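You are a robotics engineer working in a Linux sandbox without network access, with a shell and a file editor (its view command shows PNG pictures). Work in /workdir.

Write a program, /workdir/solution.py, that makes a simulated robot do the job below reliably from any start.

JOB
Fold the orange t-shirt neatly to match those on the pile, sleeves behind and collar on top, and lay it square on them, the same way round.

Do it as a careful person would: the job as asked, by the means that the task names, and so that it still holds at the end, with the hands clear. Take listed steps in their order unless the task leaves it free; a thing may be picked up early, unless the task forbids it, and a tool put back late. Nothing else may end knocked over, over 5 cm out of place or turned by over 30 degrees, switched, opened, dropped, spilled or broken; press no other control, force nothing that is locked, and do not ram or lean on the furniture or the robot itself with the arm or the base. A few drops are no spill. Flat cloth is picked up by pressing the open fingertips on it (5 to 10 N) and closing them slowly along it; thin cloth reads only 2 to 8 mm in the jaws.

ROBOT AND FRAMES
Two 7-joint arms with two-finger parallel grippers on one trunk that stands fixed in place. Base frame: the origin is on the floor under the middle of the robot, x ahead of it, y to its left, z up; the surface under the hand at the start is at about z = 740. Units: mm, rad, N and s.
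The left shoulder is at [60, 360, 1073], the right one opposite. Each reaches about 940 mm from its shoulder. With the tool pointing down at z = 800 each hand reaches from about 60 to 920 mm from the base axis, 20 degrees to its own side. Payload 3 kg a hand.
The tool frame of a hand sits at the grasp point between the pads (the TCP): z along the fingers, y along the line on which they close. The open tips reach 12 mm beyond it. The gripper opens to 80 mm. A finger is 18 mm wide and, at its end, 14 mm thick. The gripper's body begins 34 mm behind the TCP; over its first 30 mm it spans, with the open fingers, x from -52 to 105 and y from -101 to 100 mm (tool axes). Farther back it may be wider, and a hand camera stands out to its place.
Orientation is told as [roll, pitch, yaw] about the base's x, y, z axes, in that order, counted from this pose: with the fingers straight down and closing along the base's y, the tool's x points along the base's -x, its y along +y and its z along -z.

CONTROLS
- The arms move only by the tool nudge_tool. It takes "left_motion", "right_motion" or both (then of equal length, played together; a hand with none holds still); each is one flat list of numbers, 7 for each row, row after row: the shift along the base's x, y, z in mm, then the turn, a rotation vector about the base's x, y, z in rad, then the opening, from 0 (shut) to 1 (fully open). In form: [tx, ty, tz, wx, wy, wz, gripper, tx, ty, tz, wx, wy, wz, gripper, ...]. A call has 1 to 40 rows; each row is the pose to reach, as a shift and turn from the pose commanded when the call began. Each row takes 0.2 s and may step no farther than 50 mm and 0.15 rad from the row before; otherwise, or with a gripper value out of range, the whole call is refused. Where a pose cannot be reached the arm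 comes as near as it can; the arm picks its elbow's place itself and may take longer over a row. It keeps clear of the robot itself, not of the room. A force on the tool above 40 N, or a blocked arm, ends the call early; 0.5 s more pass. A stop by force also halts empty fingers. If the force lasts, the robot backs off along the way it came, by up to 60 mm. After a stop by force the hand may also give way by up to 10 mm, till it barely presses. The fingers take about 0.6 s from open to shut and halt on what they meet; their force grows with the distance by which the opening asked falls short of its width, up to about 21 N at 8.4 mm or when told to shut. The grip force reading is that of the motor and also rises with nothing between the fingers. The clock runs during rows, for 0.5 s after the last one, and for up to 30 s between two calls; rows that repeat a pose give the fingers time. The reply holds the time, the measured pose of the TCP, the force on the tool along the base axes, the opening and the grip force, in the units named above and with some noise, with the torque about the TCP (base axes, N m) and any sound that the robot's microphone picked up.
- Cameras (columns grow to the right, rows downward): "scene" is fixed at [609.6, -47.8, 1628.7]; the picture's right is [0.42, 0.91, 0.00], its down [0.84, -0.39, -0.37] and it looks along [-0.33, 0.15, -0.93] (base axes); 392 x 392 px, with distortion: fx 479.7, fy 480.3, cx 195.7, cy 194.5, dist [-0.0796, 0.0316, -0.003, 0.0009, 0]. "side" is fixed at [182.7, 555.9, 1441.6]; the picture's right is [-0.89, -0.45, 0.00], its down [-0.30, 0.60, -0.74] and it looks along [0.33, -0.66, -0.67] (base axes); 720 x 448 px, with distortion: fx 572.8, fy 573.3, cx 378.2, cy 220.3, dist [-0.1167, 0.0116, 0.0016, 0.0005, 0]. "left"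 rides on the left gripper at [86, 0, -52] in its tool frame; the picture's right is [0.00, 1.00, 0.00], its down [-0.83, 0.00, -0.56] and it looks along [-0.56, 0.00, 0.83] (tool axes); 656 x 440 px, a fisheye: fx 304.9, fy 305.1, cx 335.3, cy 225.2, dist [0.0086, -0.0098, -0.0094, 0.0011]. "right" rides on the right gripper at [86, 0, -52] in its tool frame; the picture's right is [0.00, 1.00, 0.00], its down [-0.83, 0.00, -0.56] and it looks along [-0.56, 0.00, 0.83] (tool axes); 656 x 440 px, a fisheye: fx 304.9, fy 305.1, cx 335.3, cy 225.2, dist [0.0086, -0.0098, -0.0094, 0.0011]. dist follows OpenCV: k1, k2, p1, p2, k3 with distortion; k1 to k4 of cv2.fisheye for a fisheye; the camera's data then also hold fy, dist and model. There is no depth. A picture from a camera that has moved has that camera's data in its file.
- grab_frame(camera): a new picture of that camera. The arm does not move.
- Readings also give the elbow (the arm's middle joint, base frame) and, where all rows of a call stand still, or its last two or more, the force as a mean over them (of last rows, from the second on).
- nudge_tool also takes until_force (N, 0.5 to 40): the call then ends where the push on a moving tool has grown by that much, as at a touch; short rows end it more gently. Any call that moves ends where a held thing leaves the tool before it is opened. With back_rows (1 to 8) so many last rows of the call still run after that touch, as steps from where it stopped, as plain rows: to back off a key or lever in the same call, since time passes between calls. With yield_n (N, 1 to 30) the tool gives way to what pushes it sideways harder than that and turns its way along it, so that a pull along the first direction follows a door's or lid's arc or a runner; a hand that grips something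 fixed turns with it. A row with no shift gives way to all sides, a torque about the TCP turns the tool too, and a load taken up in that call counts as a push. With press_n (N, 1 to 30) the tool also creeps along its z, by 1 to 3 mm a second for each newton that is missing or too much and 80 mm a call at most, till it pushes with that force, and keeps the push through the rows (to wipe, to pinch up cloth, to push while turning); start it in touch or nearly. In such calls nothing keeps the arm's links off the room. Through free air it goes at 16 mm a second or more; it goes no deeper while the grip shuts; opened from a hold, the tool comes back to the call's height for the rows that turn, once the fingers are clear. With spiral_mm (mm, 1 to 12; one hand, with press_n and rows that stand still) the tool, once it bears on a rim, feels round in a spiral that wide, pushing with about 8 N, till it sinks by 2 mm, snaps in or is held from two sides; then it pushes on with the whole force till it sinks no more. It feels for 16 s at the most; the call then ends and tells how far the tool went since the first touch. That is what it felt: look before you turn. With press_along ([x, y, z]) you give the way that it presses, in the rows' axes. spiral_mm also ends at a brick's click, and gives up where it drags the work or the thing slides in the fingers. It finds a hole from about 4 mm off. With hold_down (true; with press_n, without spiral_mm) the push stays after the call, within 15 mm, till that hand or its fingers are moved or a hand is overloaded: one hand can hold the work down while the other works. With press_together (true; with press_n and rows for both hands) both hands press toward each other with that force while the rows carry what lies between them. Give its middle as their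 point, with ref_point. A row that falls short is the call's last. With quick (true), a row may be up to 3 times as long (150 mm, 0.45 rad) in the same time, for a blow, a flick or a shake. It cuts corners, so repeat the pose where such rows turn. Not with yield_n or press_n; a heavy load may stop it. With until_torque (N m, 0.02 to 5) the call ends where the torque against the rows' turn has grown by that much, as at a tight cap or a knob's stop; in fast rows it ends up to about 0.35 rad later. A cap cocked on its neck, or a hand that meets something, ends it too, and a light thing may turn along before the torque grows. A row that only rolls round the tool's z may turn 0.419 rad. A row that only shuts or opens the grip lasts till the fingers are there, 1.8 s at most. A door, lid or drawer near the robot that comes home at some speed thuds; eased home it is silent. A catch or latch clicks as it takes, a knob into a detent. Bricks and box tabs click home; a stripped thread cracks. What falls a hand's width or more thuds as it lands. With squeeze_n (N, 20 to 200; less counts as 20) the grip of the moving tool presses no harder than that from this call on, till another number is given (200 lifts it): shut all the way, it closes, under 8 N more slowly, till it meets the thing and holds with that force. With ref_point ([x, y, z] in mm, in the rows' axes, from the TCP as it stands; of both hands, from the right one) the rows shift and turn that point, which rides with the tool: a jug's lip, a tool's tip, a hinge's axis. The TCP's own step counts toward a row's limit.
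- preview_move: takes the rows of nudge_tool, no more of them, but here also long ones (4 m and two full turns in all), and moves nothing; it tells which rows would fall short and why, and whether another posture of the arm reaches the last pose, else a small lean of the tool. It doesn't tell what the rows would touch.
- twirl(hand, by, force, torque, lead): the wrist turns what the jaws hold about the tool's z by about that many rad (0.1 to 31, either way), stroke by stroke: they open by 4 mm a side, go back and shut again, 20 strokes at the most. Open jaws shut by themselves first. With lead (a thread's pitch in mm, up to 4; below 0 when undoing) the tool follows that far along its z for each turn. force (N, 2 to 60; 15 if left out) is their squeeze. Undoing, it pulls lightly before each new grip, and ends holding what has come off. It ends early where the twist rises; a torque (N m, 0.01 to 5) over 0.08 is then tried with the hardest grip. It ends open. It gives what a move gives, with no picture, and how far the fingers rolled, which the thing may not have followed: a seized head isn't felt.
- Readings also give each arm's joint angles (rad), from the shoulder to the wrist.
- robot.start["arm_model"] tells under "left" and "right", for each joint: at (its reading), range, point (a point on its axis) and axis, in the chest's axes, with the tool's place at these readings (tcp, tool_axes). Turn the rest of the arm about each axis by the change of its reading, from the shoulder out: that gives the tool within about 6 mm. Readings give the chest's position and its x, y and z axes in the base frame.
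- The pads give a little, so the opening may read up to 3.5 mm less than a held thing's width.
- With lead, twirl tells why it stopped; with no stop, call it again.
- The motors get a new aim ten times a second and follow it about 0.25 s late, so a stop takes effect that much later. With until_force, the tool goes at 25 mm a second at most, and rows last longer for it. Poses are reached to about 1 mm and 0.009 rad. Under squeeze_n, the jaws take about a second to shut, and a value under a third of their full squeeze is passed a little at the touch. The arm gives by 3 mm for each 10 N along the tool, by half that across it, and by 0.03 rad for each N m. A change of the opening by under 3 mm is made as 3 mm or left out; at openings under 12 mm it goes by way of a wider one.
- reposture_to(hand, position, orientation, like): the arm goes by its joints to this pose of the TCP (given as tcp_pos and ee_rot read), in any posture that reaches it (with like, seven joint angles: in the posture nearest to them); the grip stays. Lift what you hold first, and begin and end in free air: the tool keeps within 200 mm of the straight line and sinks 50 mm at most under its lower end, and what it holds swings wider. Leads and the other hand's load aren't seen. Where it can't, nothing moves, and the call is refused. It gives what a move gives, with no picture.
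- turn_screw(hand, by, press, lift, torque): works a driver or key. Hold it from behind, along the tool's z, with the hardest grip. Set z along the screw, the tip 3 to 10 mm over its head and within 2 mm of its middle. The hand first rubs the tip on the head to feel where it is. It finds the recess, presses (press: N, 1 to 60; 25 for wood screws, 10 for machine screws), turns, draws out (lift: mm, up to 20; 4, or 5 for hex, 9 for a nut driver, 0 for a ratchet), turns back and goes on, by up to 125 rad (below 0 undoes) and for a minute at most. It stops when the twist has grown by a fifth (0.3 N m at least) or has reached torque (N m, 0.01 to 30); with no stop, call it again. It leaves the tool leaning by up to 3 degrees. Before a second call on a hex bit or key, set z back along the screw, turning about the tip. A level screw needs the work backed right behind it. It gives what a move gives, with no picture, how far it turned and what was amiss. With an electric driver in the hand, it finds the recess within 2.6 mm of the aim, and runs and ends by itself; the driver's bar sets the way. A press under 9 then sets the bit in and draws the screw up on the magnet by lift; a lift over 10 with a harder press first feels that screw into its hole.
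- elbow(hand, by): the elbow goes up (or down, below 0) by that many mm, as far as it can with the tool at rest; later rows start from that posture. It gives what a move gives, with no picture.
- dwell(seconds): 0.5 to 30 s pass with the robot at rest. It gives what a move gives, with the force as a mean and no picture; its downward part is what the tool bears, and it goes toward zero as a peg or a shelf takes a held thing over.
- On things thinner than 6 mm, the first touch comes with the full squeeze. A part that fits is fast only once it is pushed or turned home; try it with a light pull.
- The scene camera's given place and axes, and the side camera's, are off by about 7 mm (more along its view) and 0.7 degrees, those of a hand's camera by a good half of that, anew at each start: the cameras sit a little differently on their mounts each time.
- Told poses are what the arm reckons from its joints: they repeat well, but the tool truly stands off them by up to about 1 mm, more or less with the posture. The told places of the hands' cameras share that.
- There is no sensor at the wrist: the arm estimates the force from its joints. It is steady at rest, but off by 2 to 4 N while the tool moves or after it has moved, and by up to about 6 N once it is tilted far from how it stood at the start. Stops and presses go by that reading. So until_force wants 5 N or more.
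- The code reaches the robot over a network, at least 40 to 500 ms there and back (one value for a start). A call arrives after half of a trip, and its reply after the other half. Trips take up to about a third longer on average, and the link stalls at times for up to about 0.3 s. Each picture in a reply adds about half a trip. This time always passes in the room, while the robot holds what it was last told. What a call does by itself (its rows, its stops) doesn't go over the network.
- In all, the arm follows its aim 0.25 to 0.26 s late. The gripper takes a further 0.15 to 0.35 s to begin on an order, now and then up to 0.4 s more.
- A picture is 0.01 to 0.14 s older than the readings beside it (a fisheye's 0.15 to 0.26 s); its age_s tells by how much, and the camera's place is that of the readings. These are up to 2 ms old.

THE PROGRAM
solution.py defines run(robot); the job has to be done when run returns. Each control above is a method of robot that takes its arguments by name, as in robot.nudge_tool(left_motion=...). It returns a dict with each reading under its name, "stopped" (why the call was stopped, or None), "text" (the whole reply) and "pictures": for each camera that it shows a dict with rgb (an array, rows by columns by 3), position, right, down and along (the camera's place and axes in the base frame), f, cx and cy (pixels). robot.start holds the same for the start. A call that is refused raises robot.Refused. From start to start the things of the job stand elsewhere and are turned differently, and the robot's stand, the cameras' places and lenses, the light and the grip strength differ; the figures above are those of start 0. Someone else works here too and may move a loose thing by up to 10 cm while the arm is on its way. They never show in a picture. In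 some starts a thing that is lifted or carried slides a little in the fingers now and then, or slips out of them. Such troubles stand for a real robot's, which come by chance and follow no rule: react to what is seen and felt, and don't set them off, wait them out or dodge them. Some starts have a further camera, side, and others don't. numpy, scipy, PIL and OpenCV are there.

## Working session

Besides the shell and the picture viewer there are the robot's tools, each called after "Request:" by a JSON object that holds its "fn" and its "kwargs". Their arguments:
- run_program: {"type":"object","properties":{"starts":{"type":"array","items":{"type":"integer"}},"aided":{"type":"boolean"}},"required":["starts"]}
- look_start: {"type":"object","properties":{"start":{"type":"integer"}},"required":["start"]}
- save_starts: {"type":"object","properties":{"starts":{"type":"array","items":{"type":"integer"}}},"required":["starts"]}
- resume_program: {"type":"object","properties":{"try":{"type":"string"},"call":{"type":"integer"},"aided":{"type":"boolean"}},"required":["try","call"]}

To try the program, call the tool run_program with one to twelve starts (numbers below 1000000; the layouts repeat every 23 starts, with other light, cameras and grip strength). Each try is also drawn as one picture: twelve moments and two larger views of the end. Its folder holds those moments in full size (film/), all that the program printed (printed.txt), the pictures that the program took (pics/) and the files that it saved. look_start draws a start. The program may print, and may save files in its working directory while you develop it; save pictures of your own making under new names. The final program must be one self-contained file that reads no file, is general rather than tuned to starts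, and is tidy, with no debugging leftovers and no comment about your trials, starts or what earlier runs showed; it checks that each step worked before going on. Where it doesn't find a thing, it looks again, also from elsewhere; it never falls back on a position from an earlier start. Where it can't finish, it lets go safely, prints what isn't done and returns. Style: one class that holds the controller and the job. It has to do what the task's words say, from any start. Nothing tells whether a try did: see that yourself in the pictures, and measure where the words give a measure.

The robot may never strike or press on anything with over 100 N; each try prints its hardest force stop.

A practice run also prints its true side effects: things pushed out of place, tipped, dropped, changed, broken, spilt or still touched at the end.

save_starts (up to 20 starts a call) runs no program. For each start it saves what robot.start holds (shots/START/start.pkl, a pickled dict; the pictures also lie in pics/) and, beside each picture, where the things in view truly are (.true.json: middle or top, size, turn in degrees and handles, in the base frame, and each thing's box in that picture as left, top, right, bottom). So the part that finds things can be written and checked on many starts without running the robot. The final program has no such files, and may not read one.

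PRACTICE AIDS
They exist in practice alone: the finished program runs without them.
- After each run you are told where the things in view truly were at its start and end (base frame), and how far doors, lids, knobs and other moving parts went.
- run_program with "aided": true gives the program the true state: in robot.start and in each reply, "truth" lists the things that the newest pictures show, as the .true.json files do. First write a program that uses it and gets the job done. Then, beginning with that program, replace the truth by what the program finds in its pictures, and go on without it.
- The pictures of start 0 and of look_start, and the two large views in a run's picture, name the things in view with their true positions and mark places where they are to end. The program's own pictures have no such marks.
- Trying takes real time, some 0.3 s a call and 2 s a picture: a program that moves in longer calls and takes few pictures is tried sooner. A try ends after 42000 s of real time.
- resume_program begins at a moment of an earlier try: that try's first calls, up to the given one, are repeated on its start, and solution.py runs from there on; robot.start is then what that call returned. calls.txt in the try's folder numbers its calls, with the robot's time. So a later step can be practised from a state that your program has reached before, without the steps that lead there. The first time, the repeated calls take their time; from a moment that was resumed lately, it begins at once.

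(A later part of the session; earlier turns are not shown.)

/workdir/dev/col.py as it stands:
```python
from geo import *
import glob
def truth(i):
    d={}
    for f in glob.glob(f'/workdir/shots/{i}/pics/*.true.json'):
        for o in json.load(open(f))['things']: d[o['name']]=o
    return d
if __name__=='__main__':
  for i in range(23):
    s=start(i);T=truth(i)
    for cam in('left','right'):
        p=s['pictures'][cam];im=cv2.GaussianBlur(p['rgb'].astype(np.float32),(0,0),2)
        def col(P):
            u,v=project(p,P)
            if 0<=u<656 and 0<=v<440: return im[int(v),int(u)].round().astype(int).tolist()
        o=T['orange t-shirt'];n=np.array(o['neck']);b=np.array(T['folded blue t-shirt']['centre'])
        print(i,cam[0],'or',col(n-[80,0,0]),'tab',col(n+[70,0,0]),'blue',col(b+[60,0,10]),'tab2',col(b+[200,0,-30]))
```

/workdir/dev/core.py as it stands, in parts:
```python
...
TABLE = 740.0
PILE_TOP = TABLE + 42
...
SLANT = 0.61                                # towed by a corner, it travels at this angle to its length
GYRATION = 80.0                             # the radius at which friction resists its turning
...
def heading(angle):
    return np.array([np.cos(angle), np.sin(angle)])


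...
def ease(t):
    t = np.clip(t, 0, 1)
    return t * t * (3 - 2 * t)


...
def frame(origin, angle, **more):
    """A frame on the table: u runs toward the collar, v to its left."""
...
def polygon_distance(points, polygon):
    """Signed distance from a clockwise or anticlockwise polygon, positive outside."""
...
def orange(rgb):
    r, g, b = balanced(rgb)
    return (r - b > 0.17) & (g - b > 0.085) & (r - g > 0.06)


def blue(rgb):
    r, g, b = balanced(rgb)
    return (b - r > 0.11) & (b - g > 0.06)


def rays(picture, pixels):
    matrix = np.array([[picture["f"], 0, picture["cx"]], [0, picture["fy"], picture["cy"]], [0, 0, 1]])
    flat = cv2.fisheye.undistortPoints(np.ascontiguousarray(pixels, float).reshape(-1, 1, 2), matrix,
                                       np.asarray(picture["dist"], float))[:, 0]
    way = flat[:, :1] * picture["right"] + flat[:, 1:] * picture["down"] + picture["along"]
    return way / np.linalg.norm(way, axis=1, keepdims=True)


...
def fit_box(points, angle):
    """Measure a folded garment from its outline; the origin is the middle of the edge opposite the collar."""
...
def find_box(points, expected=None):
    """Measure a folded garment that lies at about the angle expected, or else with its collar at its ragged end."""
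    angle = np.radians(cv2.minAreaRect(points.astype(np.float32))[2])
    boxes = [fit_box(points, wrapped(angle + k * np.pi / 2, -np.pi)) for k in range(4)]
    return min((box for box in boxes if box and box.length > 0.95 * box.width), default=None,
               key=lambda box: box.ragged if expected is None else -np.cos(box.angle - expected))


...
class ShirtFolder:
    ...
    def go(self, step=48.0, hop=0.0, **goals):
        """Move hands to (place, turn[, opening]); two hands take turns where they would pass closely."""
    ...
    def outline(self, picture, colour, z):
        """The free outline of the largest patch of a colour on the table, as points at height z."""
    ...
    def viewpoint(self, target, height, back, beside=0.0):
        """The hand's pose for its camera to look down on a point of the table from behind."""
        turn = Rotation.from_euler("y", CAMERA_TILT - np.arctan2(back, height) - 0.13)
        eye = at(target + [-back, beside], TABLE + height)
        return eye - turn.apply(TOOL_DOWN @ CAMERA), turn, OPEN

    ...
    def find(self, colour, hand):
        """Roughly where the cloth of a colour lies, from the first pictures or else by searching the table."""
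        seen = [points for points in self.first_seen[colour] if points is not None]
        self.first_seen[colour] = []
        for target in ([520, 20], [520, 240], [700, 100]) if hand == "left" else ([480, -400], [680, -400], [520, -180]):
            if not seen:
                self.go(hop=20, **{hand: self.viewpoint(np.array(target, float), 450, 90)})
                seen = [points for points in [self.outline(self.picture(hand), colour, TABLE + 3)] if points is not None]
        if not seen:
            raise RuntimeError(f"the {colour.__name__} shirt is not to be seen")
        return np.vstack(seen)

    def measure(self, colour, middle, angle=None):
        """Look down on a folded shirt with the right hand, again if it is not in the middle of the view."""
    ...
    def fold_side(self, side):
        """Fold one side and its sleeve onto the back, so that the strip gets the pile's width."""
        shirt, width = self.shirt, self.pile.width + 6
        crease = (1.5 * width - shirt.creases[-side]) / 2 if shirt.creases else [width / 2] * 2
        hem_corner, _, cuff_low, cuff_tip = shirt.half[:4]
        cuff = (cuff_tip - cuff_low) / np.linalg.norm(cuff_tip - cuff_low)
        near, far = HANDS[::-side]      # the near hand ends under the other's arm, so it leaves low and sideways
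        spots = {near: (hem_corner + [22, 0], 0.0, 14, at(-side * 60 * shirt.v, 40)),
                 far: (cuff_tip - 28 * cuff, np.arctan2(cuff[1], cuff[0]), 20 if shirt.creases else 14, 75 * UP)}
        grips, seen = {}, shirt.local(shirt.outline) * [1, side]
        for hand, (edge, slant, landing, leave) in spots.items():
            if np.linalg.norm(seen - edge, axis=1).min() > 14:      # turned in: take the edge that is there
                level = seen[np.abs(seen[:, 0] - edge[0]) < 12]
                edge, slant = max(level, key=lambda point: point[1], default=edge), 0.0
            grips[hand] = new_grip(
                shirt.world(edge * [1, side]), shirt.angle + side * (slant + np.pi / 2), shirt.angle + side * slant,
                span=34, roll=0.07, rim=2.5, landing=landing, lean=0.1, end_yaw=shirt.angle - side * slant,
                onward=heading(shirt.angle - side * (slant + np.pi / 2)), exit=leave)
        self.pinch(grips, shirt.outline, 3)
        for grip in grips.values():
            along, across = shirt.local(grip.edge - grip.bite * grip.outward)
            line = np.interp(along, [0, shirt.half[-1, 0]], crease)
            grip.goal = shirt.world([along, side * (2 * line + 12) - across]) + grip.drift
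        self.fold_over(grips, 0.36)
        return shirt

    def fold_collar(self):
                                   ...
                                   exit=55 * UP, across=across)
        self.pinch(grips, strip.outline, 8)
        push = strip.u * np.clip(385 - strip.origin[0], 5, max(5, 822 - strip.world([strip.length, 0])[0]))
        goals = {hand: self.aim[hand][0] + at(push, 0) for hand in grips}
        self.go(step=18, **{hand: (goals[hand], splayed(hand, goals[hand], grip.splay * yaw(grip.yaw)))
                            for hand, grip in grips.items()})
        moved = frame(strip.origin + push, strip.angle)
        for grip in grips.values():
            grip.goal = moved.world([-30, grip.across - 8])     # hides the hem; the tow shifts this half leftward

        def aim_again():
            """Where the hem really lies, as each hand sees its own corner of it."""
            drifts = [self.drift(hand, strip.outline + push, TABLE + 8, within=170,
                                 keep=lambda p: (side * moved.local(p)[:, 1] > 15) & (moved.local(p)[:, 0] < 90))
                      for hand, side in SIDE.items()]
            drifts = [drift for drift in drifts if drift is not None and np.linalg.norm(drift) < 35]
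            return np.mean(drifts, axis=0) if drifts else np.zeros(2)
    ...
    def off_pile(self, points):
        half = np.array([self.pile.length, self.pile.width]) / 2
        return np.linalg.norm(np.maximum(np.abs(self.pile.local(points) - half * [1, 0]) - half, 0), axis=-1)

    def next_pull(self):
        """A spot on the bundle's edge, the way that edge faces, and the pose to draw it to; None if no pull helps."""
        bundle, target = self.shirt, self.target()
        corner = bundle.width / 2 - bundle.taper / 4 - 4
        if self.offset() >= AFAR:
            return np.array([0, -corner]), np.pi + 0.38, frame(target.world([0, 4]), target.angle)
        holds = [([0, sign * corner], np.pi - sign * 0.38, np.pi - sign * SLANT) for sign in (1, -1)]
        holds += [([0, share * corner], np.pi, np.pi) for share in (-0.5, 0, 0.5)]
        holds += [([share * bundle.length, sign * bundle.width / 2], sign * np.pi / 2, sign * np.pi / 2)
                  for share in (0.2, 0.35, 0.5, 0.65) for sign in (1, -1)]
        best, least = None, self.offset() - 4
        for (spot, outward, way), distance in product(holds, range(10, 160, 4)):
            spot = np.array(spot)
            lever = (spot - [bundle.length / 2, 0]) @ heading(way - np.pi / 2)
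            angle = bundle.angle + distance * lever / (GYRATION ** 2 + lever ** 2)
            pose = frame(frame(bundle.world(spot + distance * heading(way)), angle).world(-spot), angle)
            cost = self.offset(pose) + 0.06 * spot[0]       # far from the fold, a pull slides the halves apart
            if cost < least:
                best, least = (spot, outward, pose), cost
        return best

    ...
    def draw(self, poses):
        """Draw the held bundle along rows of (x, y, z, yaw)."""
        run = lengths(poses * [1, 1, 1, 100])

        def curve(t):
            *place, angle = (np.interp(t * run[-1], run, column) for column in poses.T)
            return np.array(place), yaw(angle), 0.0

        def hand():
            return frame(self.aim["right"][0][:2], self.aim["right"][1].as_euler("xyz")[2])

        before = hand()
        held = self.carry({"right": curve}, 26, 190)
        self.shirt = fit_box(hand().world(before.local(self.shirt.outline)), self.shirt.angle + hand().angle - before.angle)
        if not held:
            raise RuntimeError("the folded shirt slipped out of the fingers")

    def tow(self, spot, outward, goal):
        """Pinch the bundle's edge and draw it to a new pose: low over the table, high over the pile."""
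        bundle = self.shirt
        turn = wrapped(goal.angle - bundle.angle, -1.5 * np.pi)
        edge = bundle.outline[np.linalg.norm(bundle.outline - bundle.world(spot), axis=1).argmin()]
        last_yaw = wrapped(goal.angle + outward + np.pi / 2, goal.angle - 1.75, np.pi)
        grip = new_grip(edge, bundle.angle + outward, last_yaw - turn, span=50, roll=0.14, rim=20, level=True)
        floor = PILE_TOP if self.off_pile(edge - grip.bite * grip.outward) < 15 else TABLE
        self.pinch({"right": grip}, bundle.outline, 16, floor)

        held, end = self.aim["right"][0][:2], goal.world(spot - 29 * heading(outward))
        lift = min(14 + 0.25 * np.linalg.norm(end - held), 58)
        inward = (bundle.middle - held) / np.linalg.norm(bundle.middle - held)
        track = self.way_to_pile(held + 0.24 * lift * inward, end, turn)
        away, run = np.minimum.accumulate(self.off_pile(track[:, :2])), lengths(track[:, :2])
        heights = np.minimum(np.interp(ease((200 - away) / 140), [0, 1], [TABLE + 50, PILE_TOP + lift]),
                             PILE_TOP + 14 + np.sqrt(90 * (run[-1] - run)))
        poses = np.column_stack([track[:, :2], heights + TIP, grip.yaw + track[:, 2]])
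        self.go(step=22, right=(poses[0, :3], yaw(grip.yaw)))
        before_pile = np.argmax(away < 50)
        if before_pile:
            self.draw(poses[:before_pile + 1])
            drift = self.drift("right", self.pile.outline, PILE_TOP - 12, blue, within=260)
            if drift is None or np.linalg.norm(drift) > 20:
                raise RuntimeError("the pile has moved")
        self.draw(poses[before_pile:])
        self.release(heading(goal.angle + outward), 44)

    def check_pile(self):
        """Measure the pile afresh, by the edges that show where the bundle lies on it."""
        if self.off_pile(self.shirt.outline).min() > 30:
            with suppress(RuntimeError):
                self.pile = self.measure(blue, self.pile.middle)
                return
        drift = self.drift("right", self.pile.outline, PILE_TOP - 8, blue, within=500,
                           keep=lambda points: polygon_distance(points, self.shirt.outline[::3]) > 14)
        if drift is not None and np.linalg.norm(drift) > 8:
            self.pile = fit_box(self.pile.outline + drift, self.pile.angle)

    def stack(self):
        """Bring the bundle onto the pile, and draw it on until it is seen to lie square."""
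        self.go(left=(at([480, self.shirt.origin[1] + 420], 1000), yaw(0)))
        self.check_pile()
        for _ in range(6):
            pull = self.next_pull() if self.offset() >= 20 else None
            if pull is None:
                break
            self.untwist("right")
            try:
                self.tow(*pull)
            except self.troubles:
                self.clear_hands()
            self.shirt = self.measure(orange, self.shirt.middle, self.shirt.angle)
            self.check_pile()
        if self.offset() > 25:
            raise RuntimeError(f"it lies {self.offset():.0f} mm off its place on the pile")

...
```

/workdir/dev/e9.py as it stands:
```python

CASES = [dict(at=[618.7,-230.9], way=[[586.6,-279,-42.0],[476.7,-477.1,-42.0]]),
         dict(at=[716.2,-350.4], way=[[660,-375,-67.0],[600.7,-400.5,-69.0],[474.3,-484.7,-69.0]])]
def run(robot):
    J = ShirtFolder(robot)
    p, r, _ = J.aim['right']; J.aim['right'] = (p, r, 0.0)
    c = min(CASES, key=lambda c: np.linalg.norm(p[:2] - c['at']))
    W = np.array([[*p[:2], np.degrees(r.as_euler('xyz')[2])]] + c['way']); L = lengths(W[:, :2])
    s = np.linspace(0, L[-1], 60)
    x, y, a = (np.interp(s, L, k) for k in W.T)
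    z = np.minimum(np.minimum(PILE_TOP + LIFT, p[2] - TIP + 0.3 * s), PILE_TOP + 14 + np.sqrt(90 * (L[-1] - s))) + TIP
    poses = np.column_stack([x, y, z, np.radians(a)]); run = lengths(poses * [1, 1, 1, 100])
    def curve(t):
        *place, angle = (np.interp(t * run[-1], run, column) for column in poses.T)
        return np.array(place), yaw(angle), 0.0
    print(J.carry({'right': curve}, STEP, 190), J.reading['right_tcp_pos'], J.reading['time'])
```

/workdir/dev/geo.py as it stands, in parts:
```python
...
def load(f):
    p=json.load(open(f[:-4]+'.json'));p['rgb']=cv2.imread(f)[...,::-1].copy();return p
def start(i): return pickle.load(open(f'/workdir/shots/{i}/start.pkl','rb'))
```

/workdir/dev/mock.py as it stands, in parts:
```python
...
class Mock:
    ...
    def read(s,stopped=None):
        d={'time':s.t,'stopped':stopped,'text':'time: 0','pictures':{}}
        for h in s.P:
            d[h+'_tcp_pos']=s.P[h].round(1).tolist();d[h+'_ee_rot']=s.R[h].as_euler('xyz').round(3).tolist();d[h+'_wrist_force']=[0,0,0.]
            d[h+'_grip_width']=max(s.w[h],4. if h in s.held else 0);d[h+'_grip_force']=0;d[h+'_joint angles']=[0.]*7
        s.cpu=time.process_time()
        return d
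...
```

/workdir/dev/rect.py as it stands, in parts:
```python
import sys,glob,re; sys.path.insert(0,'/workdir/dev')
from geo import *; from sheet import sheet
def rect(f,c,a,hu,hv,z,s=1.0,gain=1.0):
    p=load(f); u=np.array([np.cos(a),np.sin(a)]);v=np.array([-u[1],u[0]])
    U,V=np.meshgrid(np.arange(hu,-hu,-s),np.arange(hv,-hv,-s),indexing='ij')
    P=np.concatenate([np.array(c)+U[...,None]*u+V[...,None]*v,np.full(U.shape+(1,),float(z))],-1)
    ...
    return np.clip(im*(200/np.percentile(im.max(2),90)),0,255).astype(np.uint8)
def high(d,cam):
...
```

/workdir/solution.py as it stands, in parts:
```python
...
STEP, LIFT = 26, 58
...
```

```bash
cd /workdir; python3 - <<'E'
import re
s=open('dev/core.py').read()
a=s.index('    def check_pile(self):');b=s.index('    def stack(self):')
s=s[:a]+'''    def check_pile(self):
        """Measure the pile afresh; under the bundle, by the edges that show and by those that don't."""
        if self.off_pile(self.shirt.outline).min() > 30:
            with suppress(RuntimeError):
                self.pile = self.measure(blue, self.pile.middle)
                return
        picture = self.picture("right")
        cover, both = (self.outline(picture, colour, PILE_TOP - 8) for colour in (orange, orange_or_blue))
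        if cover is None or both is None:
            return
        shown = both[polygon_distance(both, cover) > 5]

        def moved(x):
            return frame(self.pile.middle + x[:2], x[2] / 100).world(self.pile.outline - self.pile.middle)

        def gaps(x):
            hidden = np.maximum(polygon_distance(moved(x)[::3], both[::2]), 0)
            return np.concatenate([polygon_distance(shown, moved(x)[::3]), hidden, 0.7 * x])

        fit = least_squares(gaps, [0.5, 0.5, 0.5], loss="soft_l1", f_scale=2, max_nfev=30)
        if 8 < np.linalg.norm(fit.x) < 120 and np.percentile(np.abs(fit.fun), 80) < 6:
            self.pile = fit_box(moved(fit.x), self.pile.angle + fit.x[2] / 100)

'''+s[b:]
s=s.replace('''def rays(picture, pixels):''','''def orange_or_blue(rgb):
    return cv2.morphologyEx((orange(rgb) | blue(rgb)).astype(np.uint8), cv2.MORPH_CLOSE, np.ones((7, 7), np.uint8))


def rays(picture, pixels):''')
open('dev/core.py','w').write(s)
E
cat > dev/piletest.py <<'E'
import sys,time; sys.path.insert(0,'/workdir/dev')
from rect import *
import core; from core import *
class R: pass
r=R();r.start=start(0);r.Refused=KeyError
LS=core.least_squares
def spy(*a,**k):
    global last;last=LS(*a,**k);return last
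core.least_squares=spy
for d in sorted(glob.glob('runs/%s_start*'%sys.argv[1])):
    try: T=open(d+'/log.txt').read()
    except: continue
    m=re.findall(r"'right': \([^,]*, (\[[^\]]*\])",T)
    if not m: continue
    m=np.array(eval(m[0]))
    def pic(f):
        p=load(f)
        for k in('position','right','down','along'):p[k]=np.array(p[k])
        A=np.column_stack([-.827*p['down']-.562*p['along'],p['right'],-.562*p['down']+.827*p['along']]);p['position']=p['position']+A@m;p['opening']=80;return p
    J=ShirtFolder(r);F=high(d,'right');pile=None;out=[];prev=-9
    for f in F:
        p=pic(f);b=J.outline(p,blue,774);o=J.outline(p,orange,794)
        box=b is not None and find_box(b)
        if o is None or pile is None or np.linalg.norm(o.mean(0)-pile.middle)>200:
            if box and box.jut<12: pile=J.pile=box
            continue
        n=int(f[-13:-10])
        if n-prev<3: continue
        prev=n
        J.shirt=find_box(o,pile.angle)
        if not J.shirt: continue
        J.picture=lambda h:p;t=time.time();J.check_pile()
        out.append('%s fit %s res %.1f => %s %.1f (%.1fs)'%(n,last.x.round(),np.percentile(np.abs(last.fun),80),(J.pile.middle-pile.middle).round(),np.degrees(J.pile.angle-pile.angle),time.time()-t))
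    print(d[5:],' | '.join(out))
E
python3 dev/piletest.py '01[234]'
```

```text
013_start231 87 fit [-1. -1. -0.] res 0.0 => [0. 0.] 0.0 (0.2s)
013_start232 89 fit [0. 0. 0.] res 0.0 => [0. 0.] 0.0 (0.1s)
013_start233 86 fit [ 1. -2.  2.] res 0.0 => [0. 0.] 0.0 (0.4s) | 101 fit [-1. -1. -1.] res 0.0 => [0. 0.] 0.0 (0.2s)
013_start234 89 fit [-0. -3. -1.] res 0.4 => [0. 0.] 0.0 (0.2s) | 105 fit [ 1.  0. -0.] res 0.0 => [0. 0.] 0.0 (0.4s)
013_start239 88 fit [-6. -1. -0.] res 0.1 => [0. 0.] 0.0 (0.4s) | 102 fit [0. 0. 0.] res 0.0 => [0. 0.] 0.0 (0.1s)
013_start240 96 fit [0. 0. 0.] res 0.0 => [0. 0.] 0.0 (0.1s)
013_start243 86 fit [ 0. -0. -0.] res 0.0 => [0. 0.] 0.0 (0.2s)
013_start244 87 fit [ 0.  1. -0.] res 0.0 => [0. 0.] 0.0 (0.2s)
013_start245 94 fit [-1. -3. -2.] res 0.0 => [0. 0.] 0.0 (0.2s) | 110 fit [0. 0. 0.] res 0.0 => [0. 0.] 0.0 (0.1s)
013_start248 84 fit [ 0. -2.  1.] res 0.0 => [0. 0.] 0.0 (0.2s) | 100 fit [0. 0. 0.] res 0.0 => [0. 0.] 0.0 (0.1s)
013_start250 90 fit [-0. -3.  2.] res 0.4 => [0. 0.] 0.0 (0.2s) | 108 fit [ 3. -4. -2.] res 0.0 => [0. 0.] 0.0 (0.2s)
013_start252 88 fit [ 1. -1. -1.] res 0.0 => [0. 0.] 0.0 (0.3s)
014_start322 85 fit [0. 0. 0.] res 0.0 => [0. 0.] 0.0 (0.1s)
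014_start326 87 fit [0. 0. 0.] res 0.0 => [0. 0.] 0.0 (0.1s)
014_start327 83 fit [-2.  1.  1.] res 0.0 => [0. 0.] 0.0 (0.2s)
014_start328 87 fit [0. 0. 0.] res 0.0 => [0. 0.] 0.0 (0.1s)
014_start329 88 fit [-22. -31. -10.] res 0.7 => [-22. -31.] -5.9 (0.5s) | 102 fit [ 0.  1. -1.] res 0.6 => [-22. -31.] -5.9 (0.2s) | 118 fit [ 1. -0. -1.] res 0.7 => [-22. -31.] -5.9 (0.2s) | 131 fit [3. 1. 1.] res 0.0 => [-22. -31.] -5.9 (0.2s)
014_start330 88 fit [-0.  0.  0.] res 0.0 => [0. 0.] 0.0 (0.2s)
014_start331 91 fit [-0.  0. -0.] res 0.3 => [0. 0.] 0.0 (0.1s) | 105 fit [1. 1. 1.] res 0.0 => [0. 0.] 0.0 (0.2s)
014_start333 90 fit [-5. -1. -1.] res 0.0 => [0. 0.] 0.0 (0.2s)
014_start334 88 fit [-1.  1. -0.] res 0.0 => [0. 0.] 0.0 (0.2s)
014_start337 85 fit [-1. -1.  0.] res 0.0 => [0. 0.] 0.0 (0.1s)
014_start338 93 fit [ 3.  1. -1.] res 0.0 => [0. 0.] 0.0 (0.2s)
014_start339 90 fit [-1.  1.  0.] res 0.0 => [0. 0.] 0.0 (0.1s)
```

```bash
cd /workdir; for d in runs/01[34]_start*; do echo -n "${d:5} L$(( ${d##*start} % 23 )) "; grep "'stage': 1" $d/log.txt | head -1 | grep -oE "'creases': \{[^}]*\}" | tr '\n' ' '; grep "'stage': 2" $d/log.txt | head -1 | grep -oE "'width.*'taper': [-0-9.]+" | tr '\n' ' '; grep "'stage': 3" $d/log.txt | head -1 | grep -oE "'width.*" | sed "s/'ragged[^,]*,//; s/, 'stage.*//"; done | tr -d "'"; cat dev/stage.py | head -30
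```

```text
013_start231 L1 creases: {1: [90.2, 90.6]} width: 184.3, taper: -6.5 width: 185.0, taper: -9.2,  collar: 9.1, jut: 2.1
013_start232 L2 creases: {1: [83.5, 86.5]} width: 178.7, taper: -6.1 width: 180.3, taper: -7.7,  collar: 12.5, jut: 4.5
013_start233 L3 creases: {1: [88.2, 91.6]} width: 181.2, taper: -5.8 width: 185.3, taper: -18.3,  collar: 1.8, jut: 6.3
013_start234 L4 creases: {1: [88.8, 84.3]} width: 180.3, taper: -3.8 width: 182.4, taper: -9.8,  collar: 0.7, jut: 1.7
013_start239 L9 creases: {1: [81.9, 86.6]} width: 179.9, taper: -3.6 width: 181.2, taper: 9.1,  collar: 5.0, jut: 3.6
013_start240 L10 creases: {1: [86.0, 90.4]} width: 181.1, taper: 1.3 width: 182.1, taper: -10.5,  collar: -6.7, jut: 2.3
013_start243 L13 creases: {1: [88.7, 89.5]} width: 183.1, taper: -8.8 width: 183.1, taper: -3.7,  collar: 3.8, jut: 2.1
013_start244 L14 creases: {1: [90.9, 79.6]} width: 182.3, taper: -20.4 width: 181.6, taper: -10.5,  collar: 8.0, jut: 4.6
013_start245 L15 creases: {1: [92.9, 91.3]} width: 184.1, taper: -7.8 width: 189.1, taper: -1.9,  collar: 1.6, jut: 3.4
013_start248 L18 creases: {1: [90.8, 91.4]} width: 183.5, taper: -8.6 width: 183.4, taper: -19.1,  collar: 0.3, jut: 4.9
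013_start250 L20 creases: {1: [82.8, 87.7]} width: 178.0, taper: -1.8 width: 176.8, taper: -4.2,  collar: 11.0, jut: 1.9
013_start252 L22 creases: {1: [92.8, 87.7]} width: 182.3, taper: -14.7 width: 184.9, taper: -15.1,  collar: 11.0, jut: 4.5
014_start322 L0 creases: {1: [92.8, 85.6]} width: 181.9, taper: -11.5 width: 188.4, taper: -14.9,  collar: 4.1, jut: 5.5
014_start326 L4 creases: {1: [90.7, 89.3]} width: 183.3, taper: -7.0 width: 183.7, taper: -14.7,  collar: 3.7, jut: 1.8
014_start327 L5 creases: {1: [93.1, 85.3]} width: 183.7, taper: -11.5 width: 187.0, taper: -5.7,  collar: 4.3, jut: 3.6
014_start328 L6 creases: {1: [83.3, 89.9]} width: 181.8, taper: -8.4 width: 185.9, taper: -16.8,  collar: 13.0, jut: 6.3
014_start329 L7 creases: {1: [85.4, 83.4]} width: 179.5, taper: -8.9 width: 182.6, taper: 2.4,  collar: 8.2, jut: 1.9
014_start330 L8 creases: {1: [93.5, 88.9]} width: 185.1, taper: -8.0 width: 190.1, taper: -11.7,  collar: 0.7, jut: 6.2
014_start331 L9 creases: {1: [83.8, 84.6]} width: 178.8, taper: -3.4 width: 176.3, taper: -1.0,  collar: 9.7, jut: 1.9
014_start333 L11 creases: {1: [85.6, 90.2]} width: 182.1, taper: -8.3 width: 185.5, taper: 3.7,  collar: 4.1, jut: 2.2
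014_start334 L12 creases: {1: [94.3, 84.8]} width: 182.8, taper: -13.7 width: 188.1, taper: -14.5,  collar: 2.9, jut: 7.7
014_start337 L15 creases: {1: [92.3, 89.6]} width: 184.1, taper: -10.2 width: 188.9, taper: 11.7,  collar: 8.1, jut: 2.9
014_start338 L16 creases: {1: [91.5, 89.0]} width: 184.0, taper: -5.7 width: 186.5, taper: -3.9,  collar: 4.0, jut: 3.0
014_start339 L17 creases: {1: [95.4, 81.4]} width: 184.9, taper: -17.6 width: 187.3, taper: -12.4,  collar: 2.3, jut: 3.5
import sys; sys.path.insert(0,'/workdir/dev')
from rect import *; from col import truth
import ast
def truths(d):
    return [ast.literal_eval(l.split('TRUTH ')[1]) for l in open(d+'/log.txt') if "TRUTH {'name': 'orange" in l]
if __name__=='__main__':
    run=sys.argv[1];k=int(sys.argv[2]);ims=[];lab=[];hu=int(sys.argv[3])
    for s in map(int,sys.argv[4:]):
        d=f'runs/{run}_start{s}';T=truths(d)
        o=truth(s%23)['orange t-shirt'];c=np.array(o['own_corners'])[:,:2];O=(c[0]+c[1])/2;ax=np.array(o['neck'][:2])-O;a=np.arctan2(ax[1],ax[0])
        F=high(d,'left')
        if len(F)>k and len(T)>k:
            ims.append(rect(F[k],T[k]['centre'][:2],a,hu,125,752,0.85 if hu>200 else 0.7));lab.append(f's{s} top {T[k]["top_z"]}')
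    sheet(ims,'/tmp/a.png',min(6 if hu>200 else 4,len(ims)),None,lab)
```

```bash
cd /workdir; python3 - <<'E'
s=open('dev/core.py').read()
def rep(a,b):
    global s
    assert s.count(a)==1,a
    s=s.replace(a,b)
rep('''        shirt, width = self.shirt, self.pile.width + 6
        crease = (1.5 * width - shirt.creases[-side]) / 2 if shirt.creases else [width / 2] * 2
''','''        shirt, widths = self.shirt, self.pile.width + np.array([-4, 9])     # narrower at the hem, which is to lie hidden
        crease = (1.5 * widths - shirt.creases[-side]) / 2 if shirt.creases else widths / 2
''')
rep('grip.across - 8])','grip.across - 7])')
rep('target.world([0, 4])','target.world([3, 4])')
rep('''        holds = [([0, sign * corner], np.pi - sign * 0.38, np.pi - sign * SLANT) for sign in (1, -1)]
''','''        holds = [([0, sign * corner], np.pi - sign * 0.38, np.pi - sign * slant)
                 for slant in (0, 0.3, SLANT, 1) for sign in (1, -1)]
''')
rep('''            lever = (spot - [bundle.length / 2, 0]) @ heading(way - np.pi / 2)
            angle = bundle.angle + distance * lever / (GYRATION ** 2 + lever ** 2)
''','''            lever = spot - 35 * heading(outward) - [bundle.length / 2, 0]
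            angle = bundle.angle + distance * lever @ heading(way - np.pi / 2) / (GYRATION ** 2 + lever @ lever)
''')
open('dev/core.py','w').write(s)
E
cat > dev/mk9.sh <<'E'
# usage: mk9.sh STEP LIFT DX
cd /workdir; (cat dev/core.py; echo "STEP, LIFT, DX = $1, $2, $3"; sed 's/\[586.6,-279,-42.0\],\[476.7,-477.1,-42.0\]/[603,-249,-41.5],[586.6+DX,-279,-42.0],[521.1+DX\/2,-397,-42.0],[477.2,-477.3,-42.0]/' dev/e9.py) > solution.py
E
bash dev/mk9.sh 26 80 0
```

```text
(no output)
```

Request:
{"fn": "resume_program", "kwargs": {"try": "014_start329", "call": 62}}

```text
start 329: the program ran to its end; ended at 155 s after 1 calls; force stops 0; side effects: kid tee is still touched; picture: runs/018_start329/film.png
truly, at the start (base frame, mm): orange t-shirt middle [574.0, 95.0, 742.0], its own corners (two of the hem, then the upper outer ends) [[335.0, -60.0, 742.0], [351.0, 272.0, 742.0], [701.0, 341.0, 743.0], [677.0, -163.0, 743.0]], the middle of its top edge [777.0, 85.0, 742.0], 100% lying open; folded blue t-shirt middle [525.0, -375.0, 771.0], turned -66.0 degrees; folded green t-shirt middle [533.0, -369.0, 750.0], turned -68.0 degrees
truly, at the end (base frame, mm): orange t-shirt middle [515.0, -373.0, 793.0], its own corners (two of the hem, then the upper outer ends) [[572.0, -302.0, 790.0], [608.0, -361.0, 792.0], [518.0, -300.0, 798.0], [568.0, -395.0, 791.0]], the middle of its top edge [619.0, -325.0, 783.0], 28% lying open; folded blue t-shirt middle [525.0, -375.0, 771.0], turned -66.0 degrees; folded green t-shirt middle [533.0, -369.0, 750.0], turned -68.0 degrees
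True [477.7, -476.9, 808.4] 154.6
```

```bash
cd /workdir; bash dev/mk9.sh 26 80 -6
```

```text
(no output)
```

Request:
{"fn": "resume_program", "kwargs": {"try": "014_start329", "call": 62}}

```text
start 329: the program ran to its end; ended at 155 s after 1 calls; force stops 0; side effects: kid tee is still touched; picture: runs/019_start329/film.png
truly, at the start (base frame, mm): orange t-shirt middle [574.0, 95.0, 742.0], its own corners (two of the hem, then the upper outer ends) [[335.0, -60.0, 742.0], [351.0, 272.0, 742.0], [701.0, 341.0, 743.0], [677.0, -163.0, 743.0]], the middle of its top edge [777.0, 85.0, 742.0], 100% lying open; folded blue t-shirt middle [525.0, -375.0, 771.0], turned -66.0 degrees; folded green t-shirt middle [533.0, -369.0, 750.0], turned -68.0 degrees
truly, at the end (base frame, mm): orange t-shirt middle [513.0, -372.0, 793.0], its own corners (two of the hem, then the upper outer ends) [[567.0, -299.0, 790.0], [605.0, -357.0, 791.0], [514.0, -299.0, 799.0], [566.0, -392.0, 791.0]], the middle of its top edge [615.0, -321.0, 783.0], 28% lying open; folded blue t-shirt middle [525.0, -375.0, 771.0], turned -66.0 degrees; folded green t-shirt middle [533.0, -369.0, 750.0], turned -68.0 degrees
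True [477.6, -476.9, 809.2] 154.5
```

```bash
cd /workdir; bash dev/mk9.sh 26 80 5
```

```text
(no output)
```

Request:
{"fn": "resume_program", "kwargs": {"try": "014_start329", "call": 62}}

```text
start 329: the program ran to its end; ended at 155 s after 1 calls; force stops 0; side effects: kid tee is still touched; picture: runs/020_start329/film.png
truly, at the start (base frame, mm): orange t-shirt middle [574.0, 95.0, 742.0], its own corners (two of the hem, then the upper outer ends) [[335.0, -60.0, 742.0], [351.0, 272.0, 742.0], [701.0, 341.0, 743.0], [677.0, -163.0, 743.0]], the middle of its top edge [777.0, 85.0, 742.0], 100% lying open; folded blue t-shirt middle [525.0, -375.0, 771.0], turned -66.0 degrees; folded green t-shirt middle [533.0, -369.0, 750.0], turned -68.0 degrees
truly, at the end (base frame, mm): orange t-shirt middle [517.0, -374.0, 793.0], its own corners (two of the hem, then the upper outer ends) [[575.0, -304.0, 790.0], [610.0, -363.0, 791.0], [521.0, -301.0, 797.0], [569.0, -397.0, 791.0]], the middle of its top edge [621.0, -328.0, 783.0], 28% lying open; folded blue t-shirt middle [525.0, -375.0, 771.0], turned -66.0 degrees; folded green t-shirt middle [533.0, -369.0, 750.0], turned -68.0 degrees
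True [477.2, -477.1, 808.4] 154.6
```

```bash
cd /workdir; bash dev/mk9.sh 26 58 -6
```

```text
(no output)
```

Request:
{"fn": "resume_program", "kwargs": {"try": "014_start329", "call": 62}}

```text
start 329: the program ran to its end; ended at 155 s after 1 calls; force stops 0; side effects: kid tee is still touched; picture: runs/021_start329/film.png
truly, at the start (base frame, mm): orange t-shirt middle [574.0, 95.0, 742.0], its own corners (two of the hem, then the upper outer ends) [[335.0, -60.0, 742.0], [351.0, 272.0, 742.0], [701.0, 341.0, 743.0], [677.0, -163.0, 743.0]], the middle of its top edge [777.0, 85.0, 742.0], 100% lying open; folded blue t-shirt middle [525.0, -375.0, 771.0], turned -66.0 degrees; folded green t-shirt middle [533.0, -369.0, 750.0], turned -68.0 degrees
truly, at the end (base frame, mm): orange t-shirt middle [515.0, -374.0, 792.0], its own corners (two of the hem, then the upper outer ends) [[573.0, -303.0, 790.0], [607.0, -361.0, 791.0], [518.0, -301.0, 799.0], [567.0, -396.0, 791.0]], the middle of its top edge [611.0, -331.0, 770.0], 27% lying open; folded blue t-shirt middle [508.0, -403.0, 771.0], turned -69.0 degrees; folded green t-shirt middle [532.0, -369.0, 750.0], turned -68.0 degrees
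True [477.0, -477.7, 809.0] 154.6
```

```bash
cd /workdir; bash dev/mk9.sh 26 58 5
```

```text
(no output)
```

Request:
{"fn": "resume_program", "kwargs": {"try": "014_start329", "call": 62}}

```text
start 329: the program ran to its end; ended at 155 s after 1 calls; force stops 0; side effects: kid tee is still touched; picture: runs/022_start329/film.png
truly, at the start (base frame, mm): orange t-shirt middle [574.0, 95.0, 742.0], its own corners (two of the hem, then the upper outer ends) [[335.0, -60.0, 742.0], [351.0, 272.0, 742.0], [701.0, 341.0, 743.0], [677.0, -163.0, 743.0]], the middle of its top edge [777.0, 85.0, 742.0], 100% lying open; folded blue t-shirt middle [525.0, -375.0, 771.0], turned -66.0 degrees; folded green t-shirt middle [533.0, -369.0, 750.0], turned -68.0 degrees
truly, at the end (base frame, mm): orange t-shirt middle [517.0, -374.0, 793.0], its own corners (two of the hem, then the upper outer ends) [[575.0, -304.0, 790.0], [608.0, -362.0, 791.0], [520.0, -301.0, 798.0], [569.0, -396.0, 791.0]], the middle of its top edge [620.0, -327.0, 783.0], 28% lying open; folded blue t-shirt middle [525.0, -376.0, 771.0], turned -66.0 degrees; folded green t-shirt middle [533.0, -369.0, 750.0], turned -68.0 degrees
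True [477.4, -477.5, 808.5] 154.6
```

```bash
cd /workdir; grep -n "widths\|35 \* heading" dev/core.py | cut -c1-140; bash dev/mk9.sh 26 80 -12
```

```text
187:    widths = np.polyval(left - right, [0, length])
189:    beyond = np.maximum(np.abs(v) - np.interp(u, [0, length], widths) / 2, -u)
190:    return frame(origin, angle, length=length, width=widths.mean(), taper=widths[1] - widths[0],
225:            fences.append((heading(angle + np.pi / 2), corner + 35 * heading(angle + np.pi / 2), 0))
689:        shirt, widths = self.shirt, self.pile.width + np.array([-4, 9])     # narrower at the hem, which is to lie hidden
690:        crease = (1.5 * widths - shirt.creases[-side]) / 2 if shirt.creases else widths / 2
793:            lever = spot - 35 * heading(outward) - [bundle.length / 2, 0]
```

Request:
{"fn": "resume_program", "kwargs": {"try": "014_start329", "call": 62}}

```text
start 329: the program ran to its end; ended at 155 s after 1 calls; force stops 0; side effects: kid tee is still touched; picture: runs/023_start329/film.png
truly, at the start (base frame, mm): orange t-shirt middle [574.0, 95.0, 742.0], its own corners (two of the hem, then the upper outer ends) [[335.0, -60.0, 742.0], [351.0, 272.0, 742.0], [701.0, 341.0, 743.0], [677.0, -163.0, 743.0]], the middle of its top edge [777.0, 85.0, 742.0], 100% lying open; folded blue t-shirt middle [525.0, -375.0, 771.0], turned -66.0 degrees; folded green t-shirt middle [533.0, -369.0, 750.0], turned -68.0 degrees
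truly, at the end (base frame, mm): orange t-shirt middle [510.0, -371.0, 793.0], its own corners (two of the hem, then the upper outer ends) [[562.0, -296.0, 790.0], [602.0, -354.0, 791.0], [510.0, -298.0, 799.0], [564.0, -390.0, 791.0]], the middle of its top edge [613.0, -319.0, 783.0], 28% lying open; folded blue t-shirt middle [525.0, -375.0, 771.0], turned -66.0 degrees; folded green t-shirt middle [533.0, -369.0, 750.0], turned -68.0 degrees
True [477.6, -477.3, 808.5] 154.6
```

```bash
cd /workdir; bash dev/mk9.sh 26 80 -3
```

```text
(no output)
```

Request:
{"fn": "resume_program", "kwargs": {"try": "014_start329", "call": 62}}

```text
start 329: the program ran to its end; ended at 155 s after 1 calls; force stops 0; side effects: kid tee is still touched; picture: runs/024_start329/film.png
truly, at the start (base frame, mm): orange t-shirt middle [574.0, 95.0, 742.0], its own corners (two of the hem, then the upper outer ends) [[335.0, -60.0, 742.0], [351.0, 272.0, 742.0], [701.0, 341.0, 743.0], [677.0, -163.0, 743.0]], the middle of its top edge [777.0, 85.0, 742.0], 100% lying open; folded blue t-shirt middle [525.0, -375.0, 771.0], turned -66.0 degrees; folded green t-shirt middle [533.0, -369.0, 750.0], turned -68.0 degrees
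truly, at the end (base frame, mm): orange t-shirt middle [514.0, -373.0, 793.0], its own corners (two of the hem, then the upper outer ends) [[570.0, -301.0, 790.0], [607.0, -359.0, 791.0], [517.0, -300.0, 799.0], [567.0, -394.0, 791.0]], the middle of its top edge [618.0, -324.0, 783.0], 28% lying open; folded blue t-shirt middle [525.0, -375.0, 771.0], turned -66.0 degrees; folded green t-shirt middle [533.0, -369.0, 750.0], turned -68.0 degrees
True [477.4, -477.4, 808.6] 154.6
```

```bash
cd /workdir; bash dev/mk9.sh 24 80 -8
```

```text
(no output)
```

Request:
{"fn": "resume_program", "kwargs": {"try": "014_start329", "call": 62}}

```text
start 329: the program ran to its end; ended at 155 s after 1 calls; force stops 0; side effects: kid tee is still touched; picture: runs/025_start329/film.png
truly, at the start (base frame, mm): orange t-shirt middle [574.0, 95.0, 742.0], its own corners (two of the hem, then the upper outer ends) [[335.0, -60.0, 742.0], [351.0, 272.0, 742.0], [701.0, 341.0, 743.0], [677.0, -163.0, 743.0]], the middle of its top edge [777.0, 85.0, 742.0], 100% lying open; folded blue t-shirt middle [525.0, -375.0, 771.0], turned -66.0 degrees; folded green t-shirt middle [533.0, -369.0, 750.0], turned -68.0 degrees
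truly, at the end (base frame, mm): orange t-shirt middle [512.0, -372.0, 793.0], its own corners (two of the hem, then the upper outer ends) [[565.0, -299.0, 790.0], [604.0, -356.0, 791.0], [513.0, -299.0, 799.0], [565.0, -392.0, 791.0]], the middle of its top edge [614.0, -321.0, 783.0], 28% lying open; folded blue t-shirt middle [525.0, -375.0, 771.0], turned -66.0 degrees; folded green t-shirt middle [533.0, -369.0, 750.0], turned -68.0 degrees
True [477.5, -477.1, 809.1] 154.8
```

```bash
cd /workdir; python3 - <<'E'
s=open('dev/core.py').read()
def rep(a,b):
    global s
    assert s.count(a)==1,a
    s=s.replace(a,b)
rep("np.linalg.norm(end - held), 58)","np.linalg.norm(end - held), 80)     # held lower, it would drag the pile along")
rep("held + 0.24 * lift * inward","held + min(0.24 * lift, 14) * inward")
rep("ease((200 - away) / 140)","ease(1 - away / 200)")
rep('''            self.pile = fit_box(moved(fit.x), self.pile.angle + fit.x[2] / 100)
''','''            print(f"The top shirt of the pile has shifted by {np.linalg.norm(fit.x[:2]):.0f} mm.")
            self.pile = fit_box(moved(fit.x), self.pile.angle + fit.x[2] / 100)
''')
rep('''        shirt, widths = self.shirt, self.pile.width + np.array([-4, 9])     # narrower at the hem, which is to lie hidden
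''','''        shirt = self.shirt
        widths = self.pile.width + np.array([-4, 9])        # narrower at the hem, which is to lie hidden
''')
open('dev/core.py','w').write(s)
E
awk 'length>120{print FILENAME": "FNR": "length}' dev/core.py; cat dev/core.py dev/dbg2.py > solution.py; cd /tmp; timeout 500 python3 /workdir/dev/mock.py 0 9 19 2>&1 | tail -20 | cut -c1-200
```

```text
dev/core.py: 454: 121
dev/core.py: 457: 121
dev/core.py: 829: 124
The shirt lies folded on the pile.
== start 0 time 157.4 cpu 3.4 calls 101 177
The shirt lies folded on the pile.
== start 9 time 163.3 cpu 3.5 calls 101 178
The shirt lies folded on the pile.
== start 19 time 157.0 cpu 2.8 calls 101 178
```

```bash
cd /workdir; python3 - <<'E'
s=open('dev/core.py').read()
def rep(a,b):
    global s
    assert s.count(a)==1,a
    s=s.replace(a,b)
rep("80)     # held lower, it would drag the pile along","80)        # held low, it drags the pile along")
rep('''        for target in ([520, 20], [520, 240], [700, 100]) if hand == "left" else ([480, -400], [680, -400], [520, -180]):
            if not seen:
                self.go(hop=20, **{hand: self.viewpoint(np.array(target, float), 450, 90)})
                seen = [points for points in [self.outline(self.picture(hand), colour, TABLE + 3)] if points is not None]
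''','''        targets = {"left": [[520, 20], [520, 240], [700, 100]], "right": [[480, -400], [680, -400], [520, -180]]}
        for target in np.array(targets[hand], float):
            if not seen:
                self.go(hop=20, **{hand: self.viewpoint(target, 450, 90)})
                points = self.outline(self.picture(hand), colour, TABLE + 3)
                seen = [] if points is None else [points]
''')
rep('''        self.shirt = fit_box(hand().world(before.local(self.shirt.outline)), self.shirt.angle + hand().angle - before.angle)
''','''        after = hand()
        self.shirt = fit_box(after.world(before.local(self.shirt.outline)),
                             self.shirt.angle + after.angle - before.angle)
''')
open('dev/core.py','w').write(s)
E
awk 'length>120{print FILENAME": "FNR": "length}' dev/core.py; cp dev/core.py dev/core_r8.py; cat dev/core.py dev/dbg2.py > solution.py; cd /tmp; timeout 500 python3 /workdir/dev/mock.py 3 2>&1 | tail -3 | cut -c1-200; python3 -c "print([(s,s%23) for s in (352,354,360,364,366,348,367,346,347,358,359,357)])"
```

```text
Not done: the shirt is not folded neatly: its halves lie askew.
== start 3 time 163.9 cpu 2.7 calls 102 178
[(352, 7), (354, 9), (360, 15), (364, 19), (366, 21), (348, 3), (367, 22), (346, 1), (347, 2), (358, 13), (359, 14), (357, 12)]
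```

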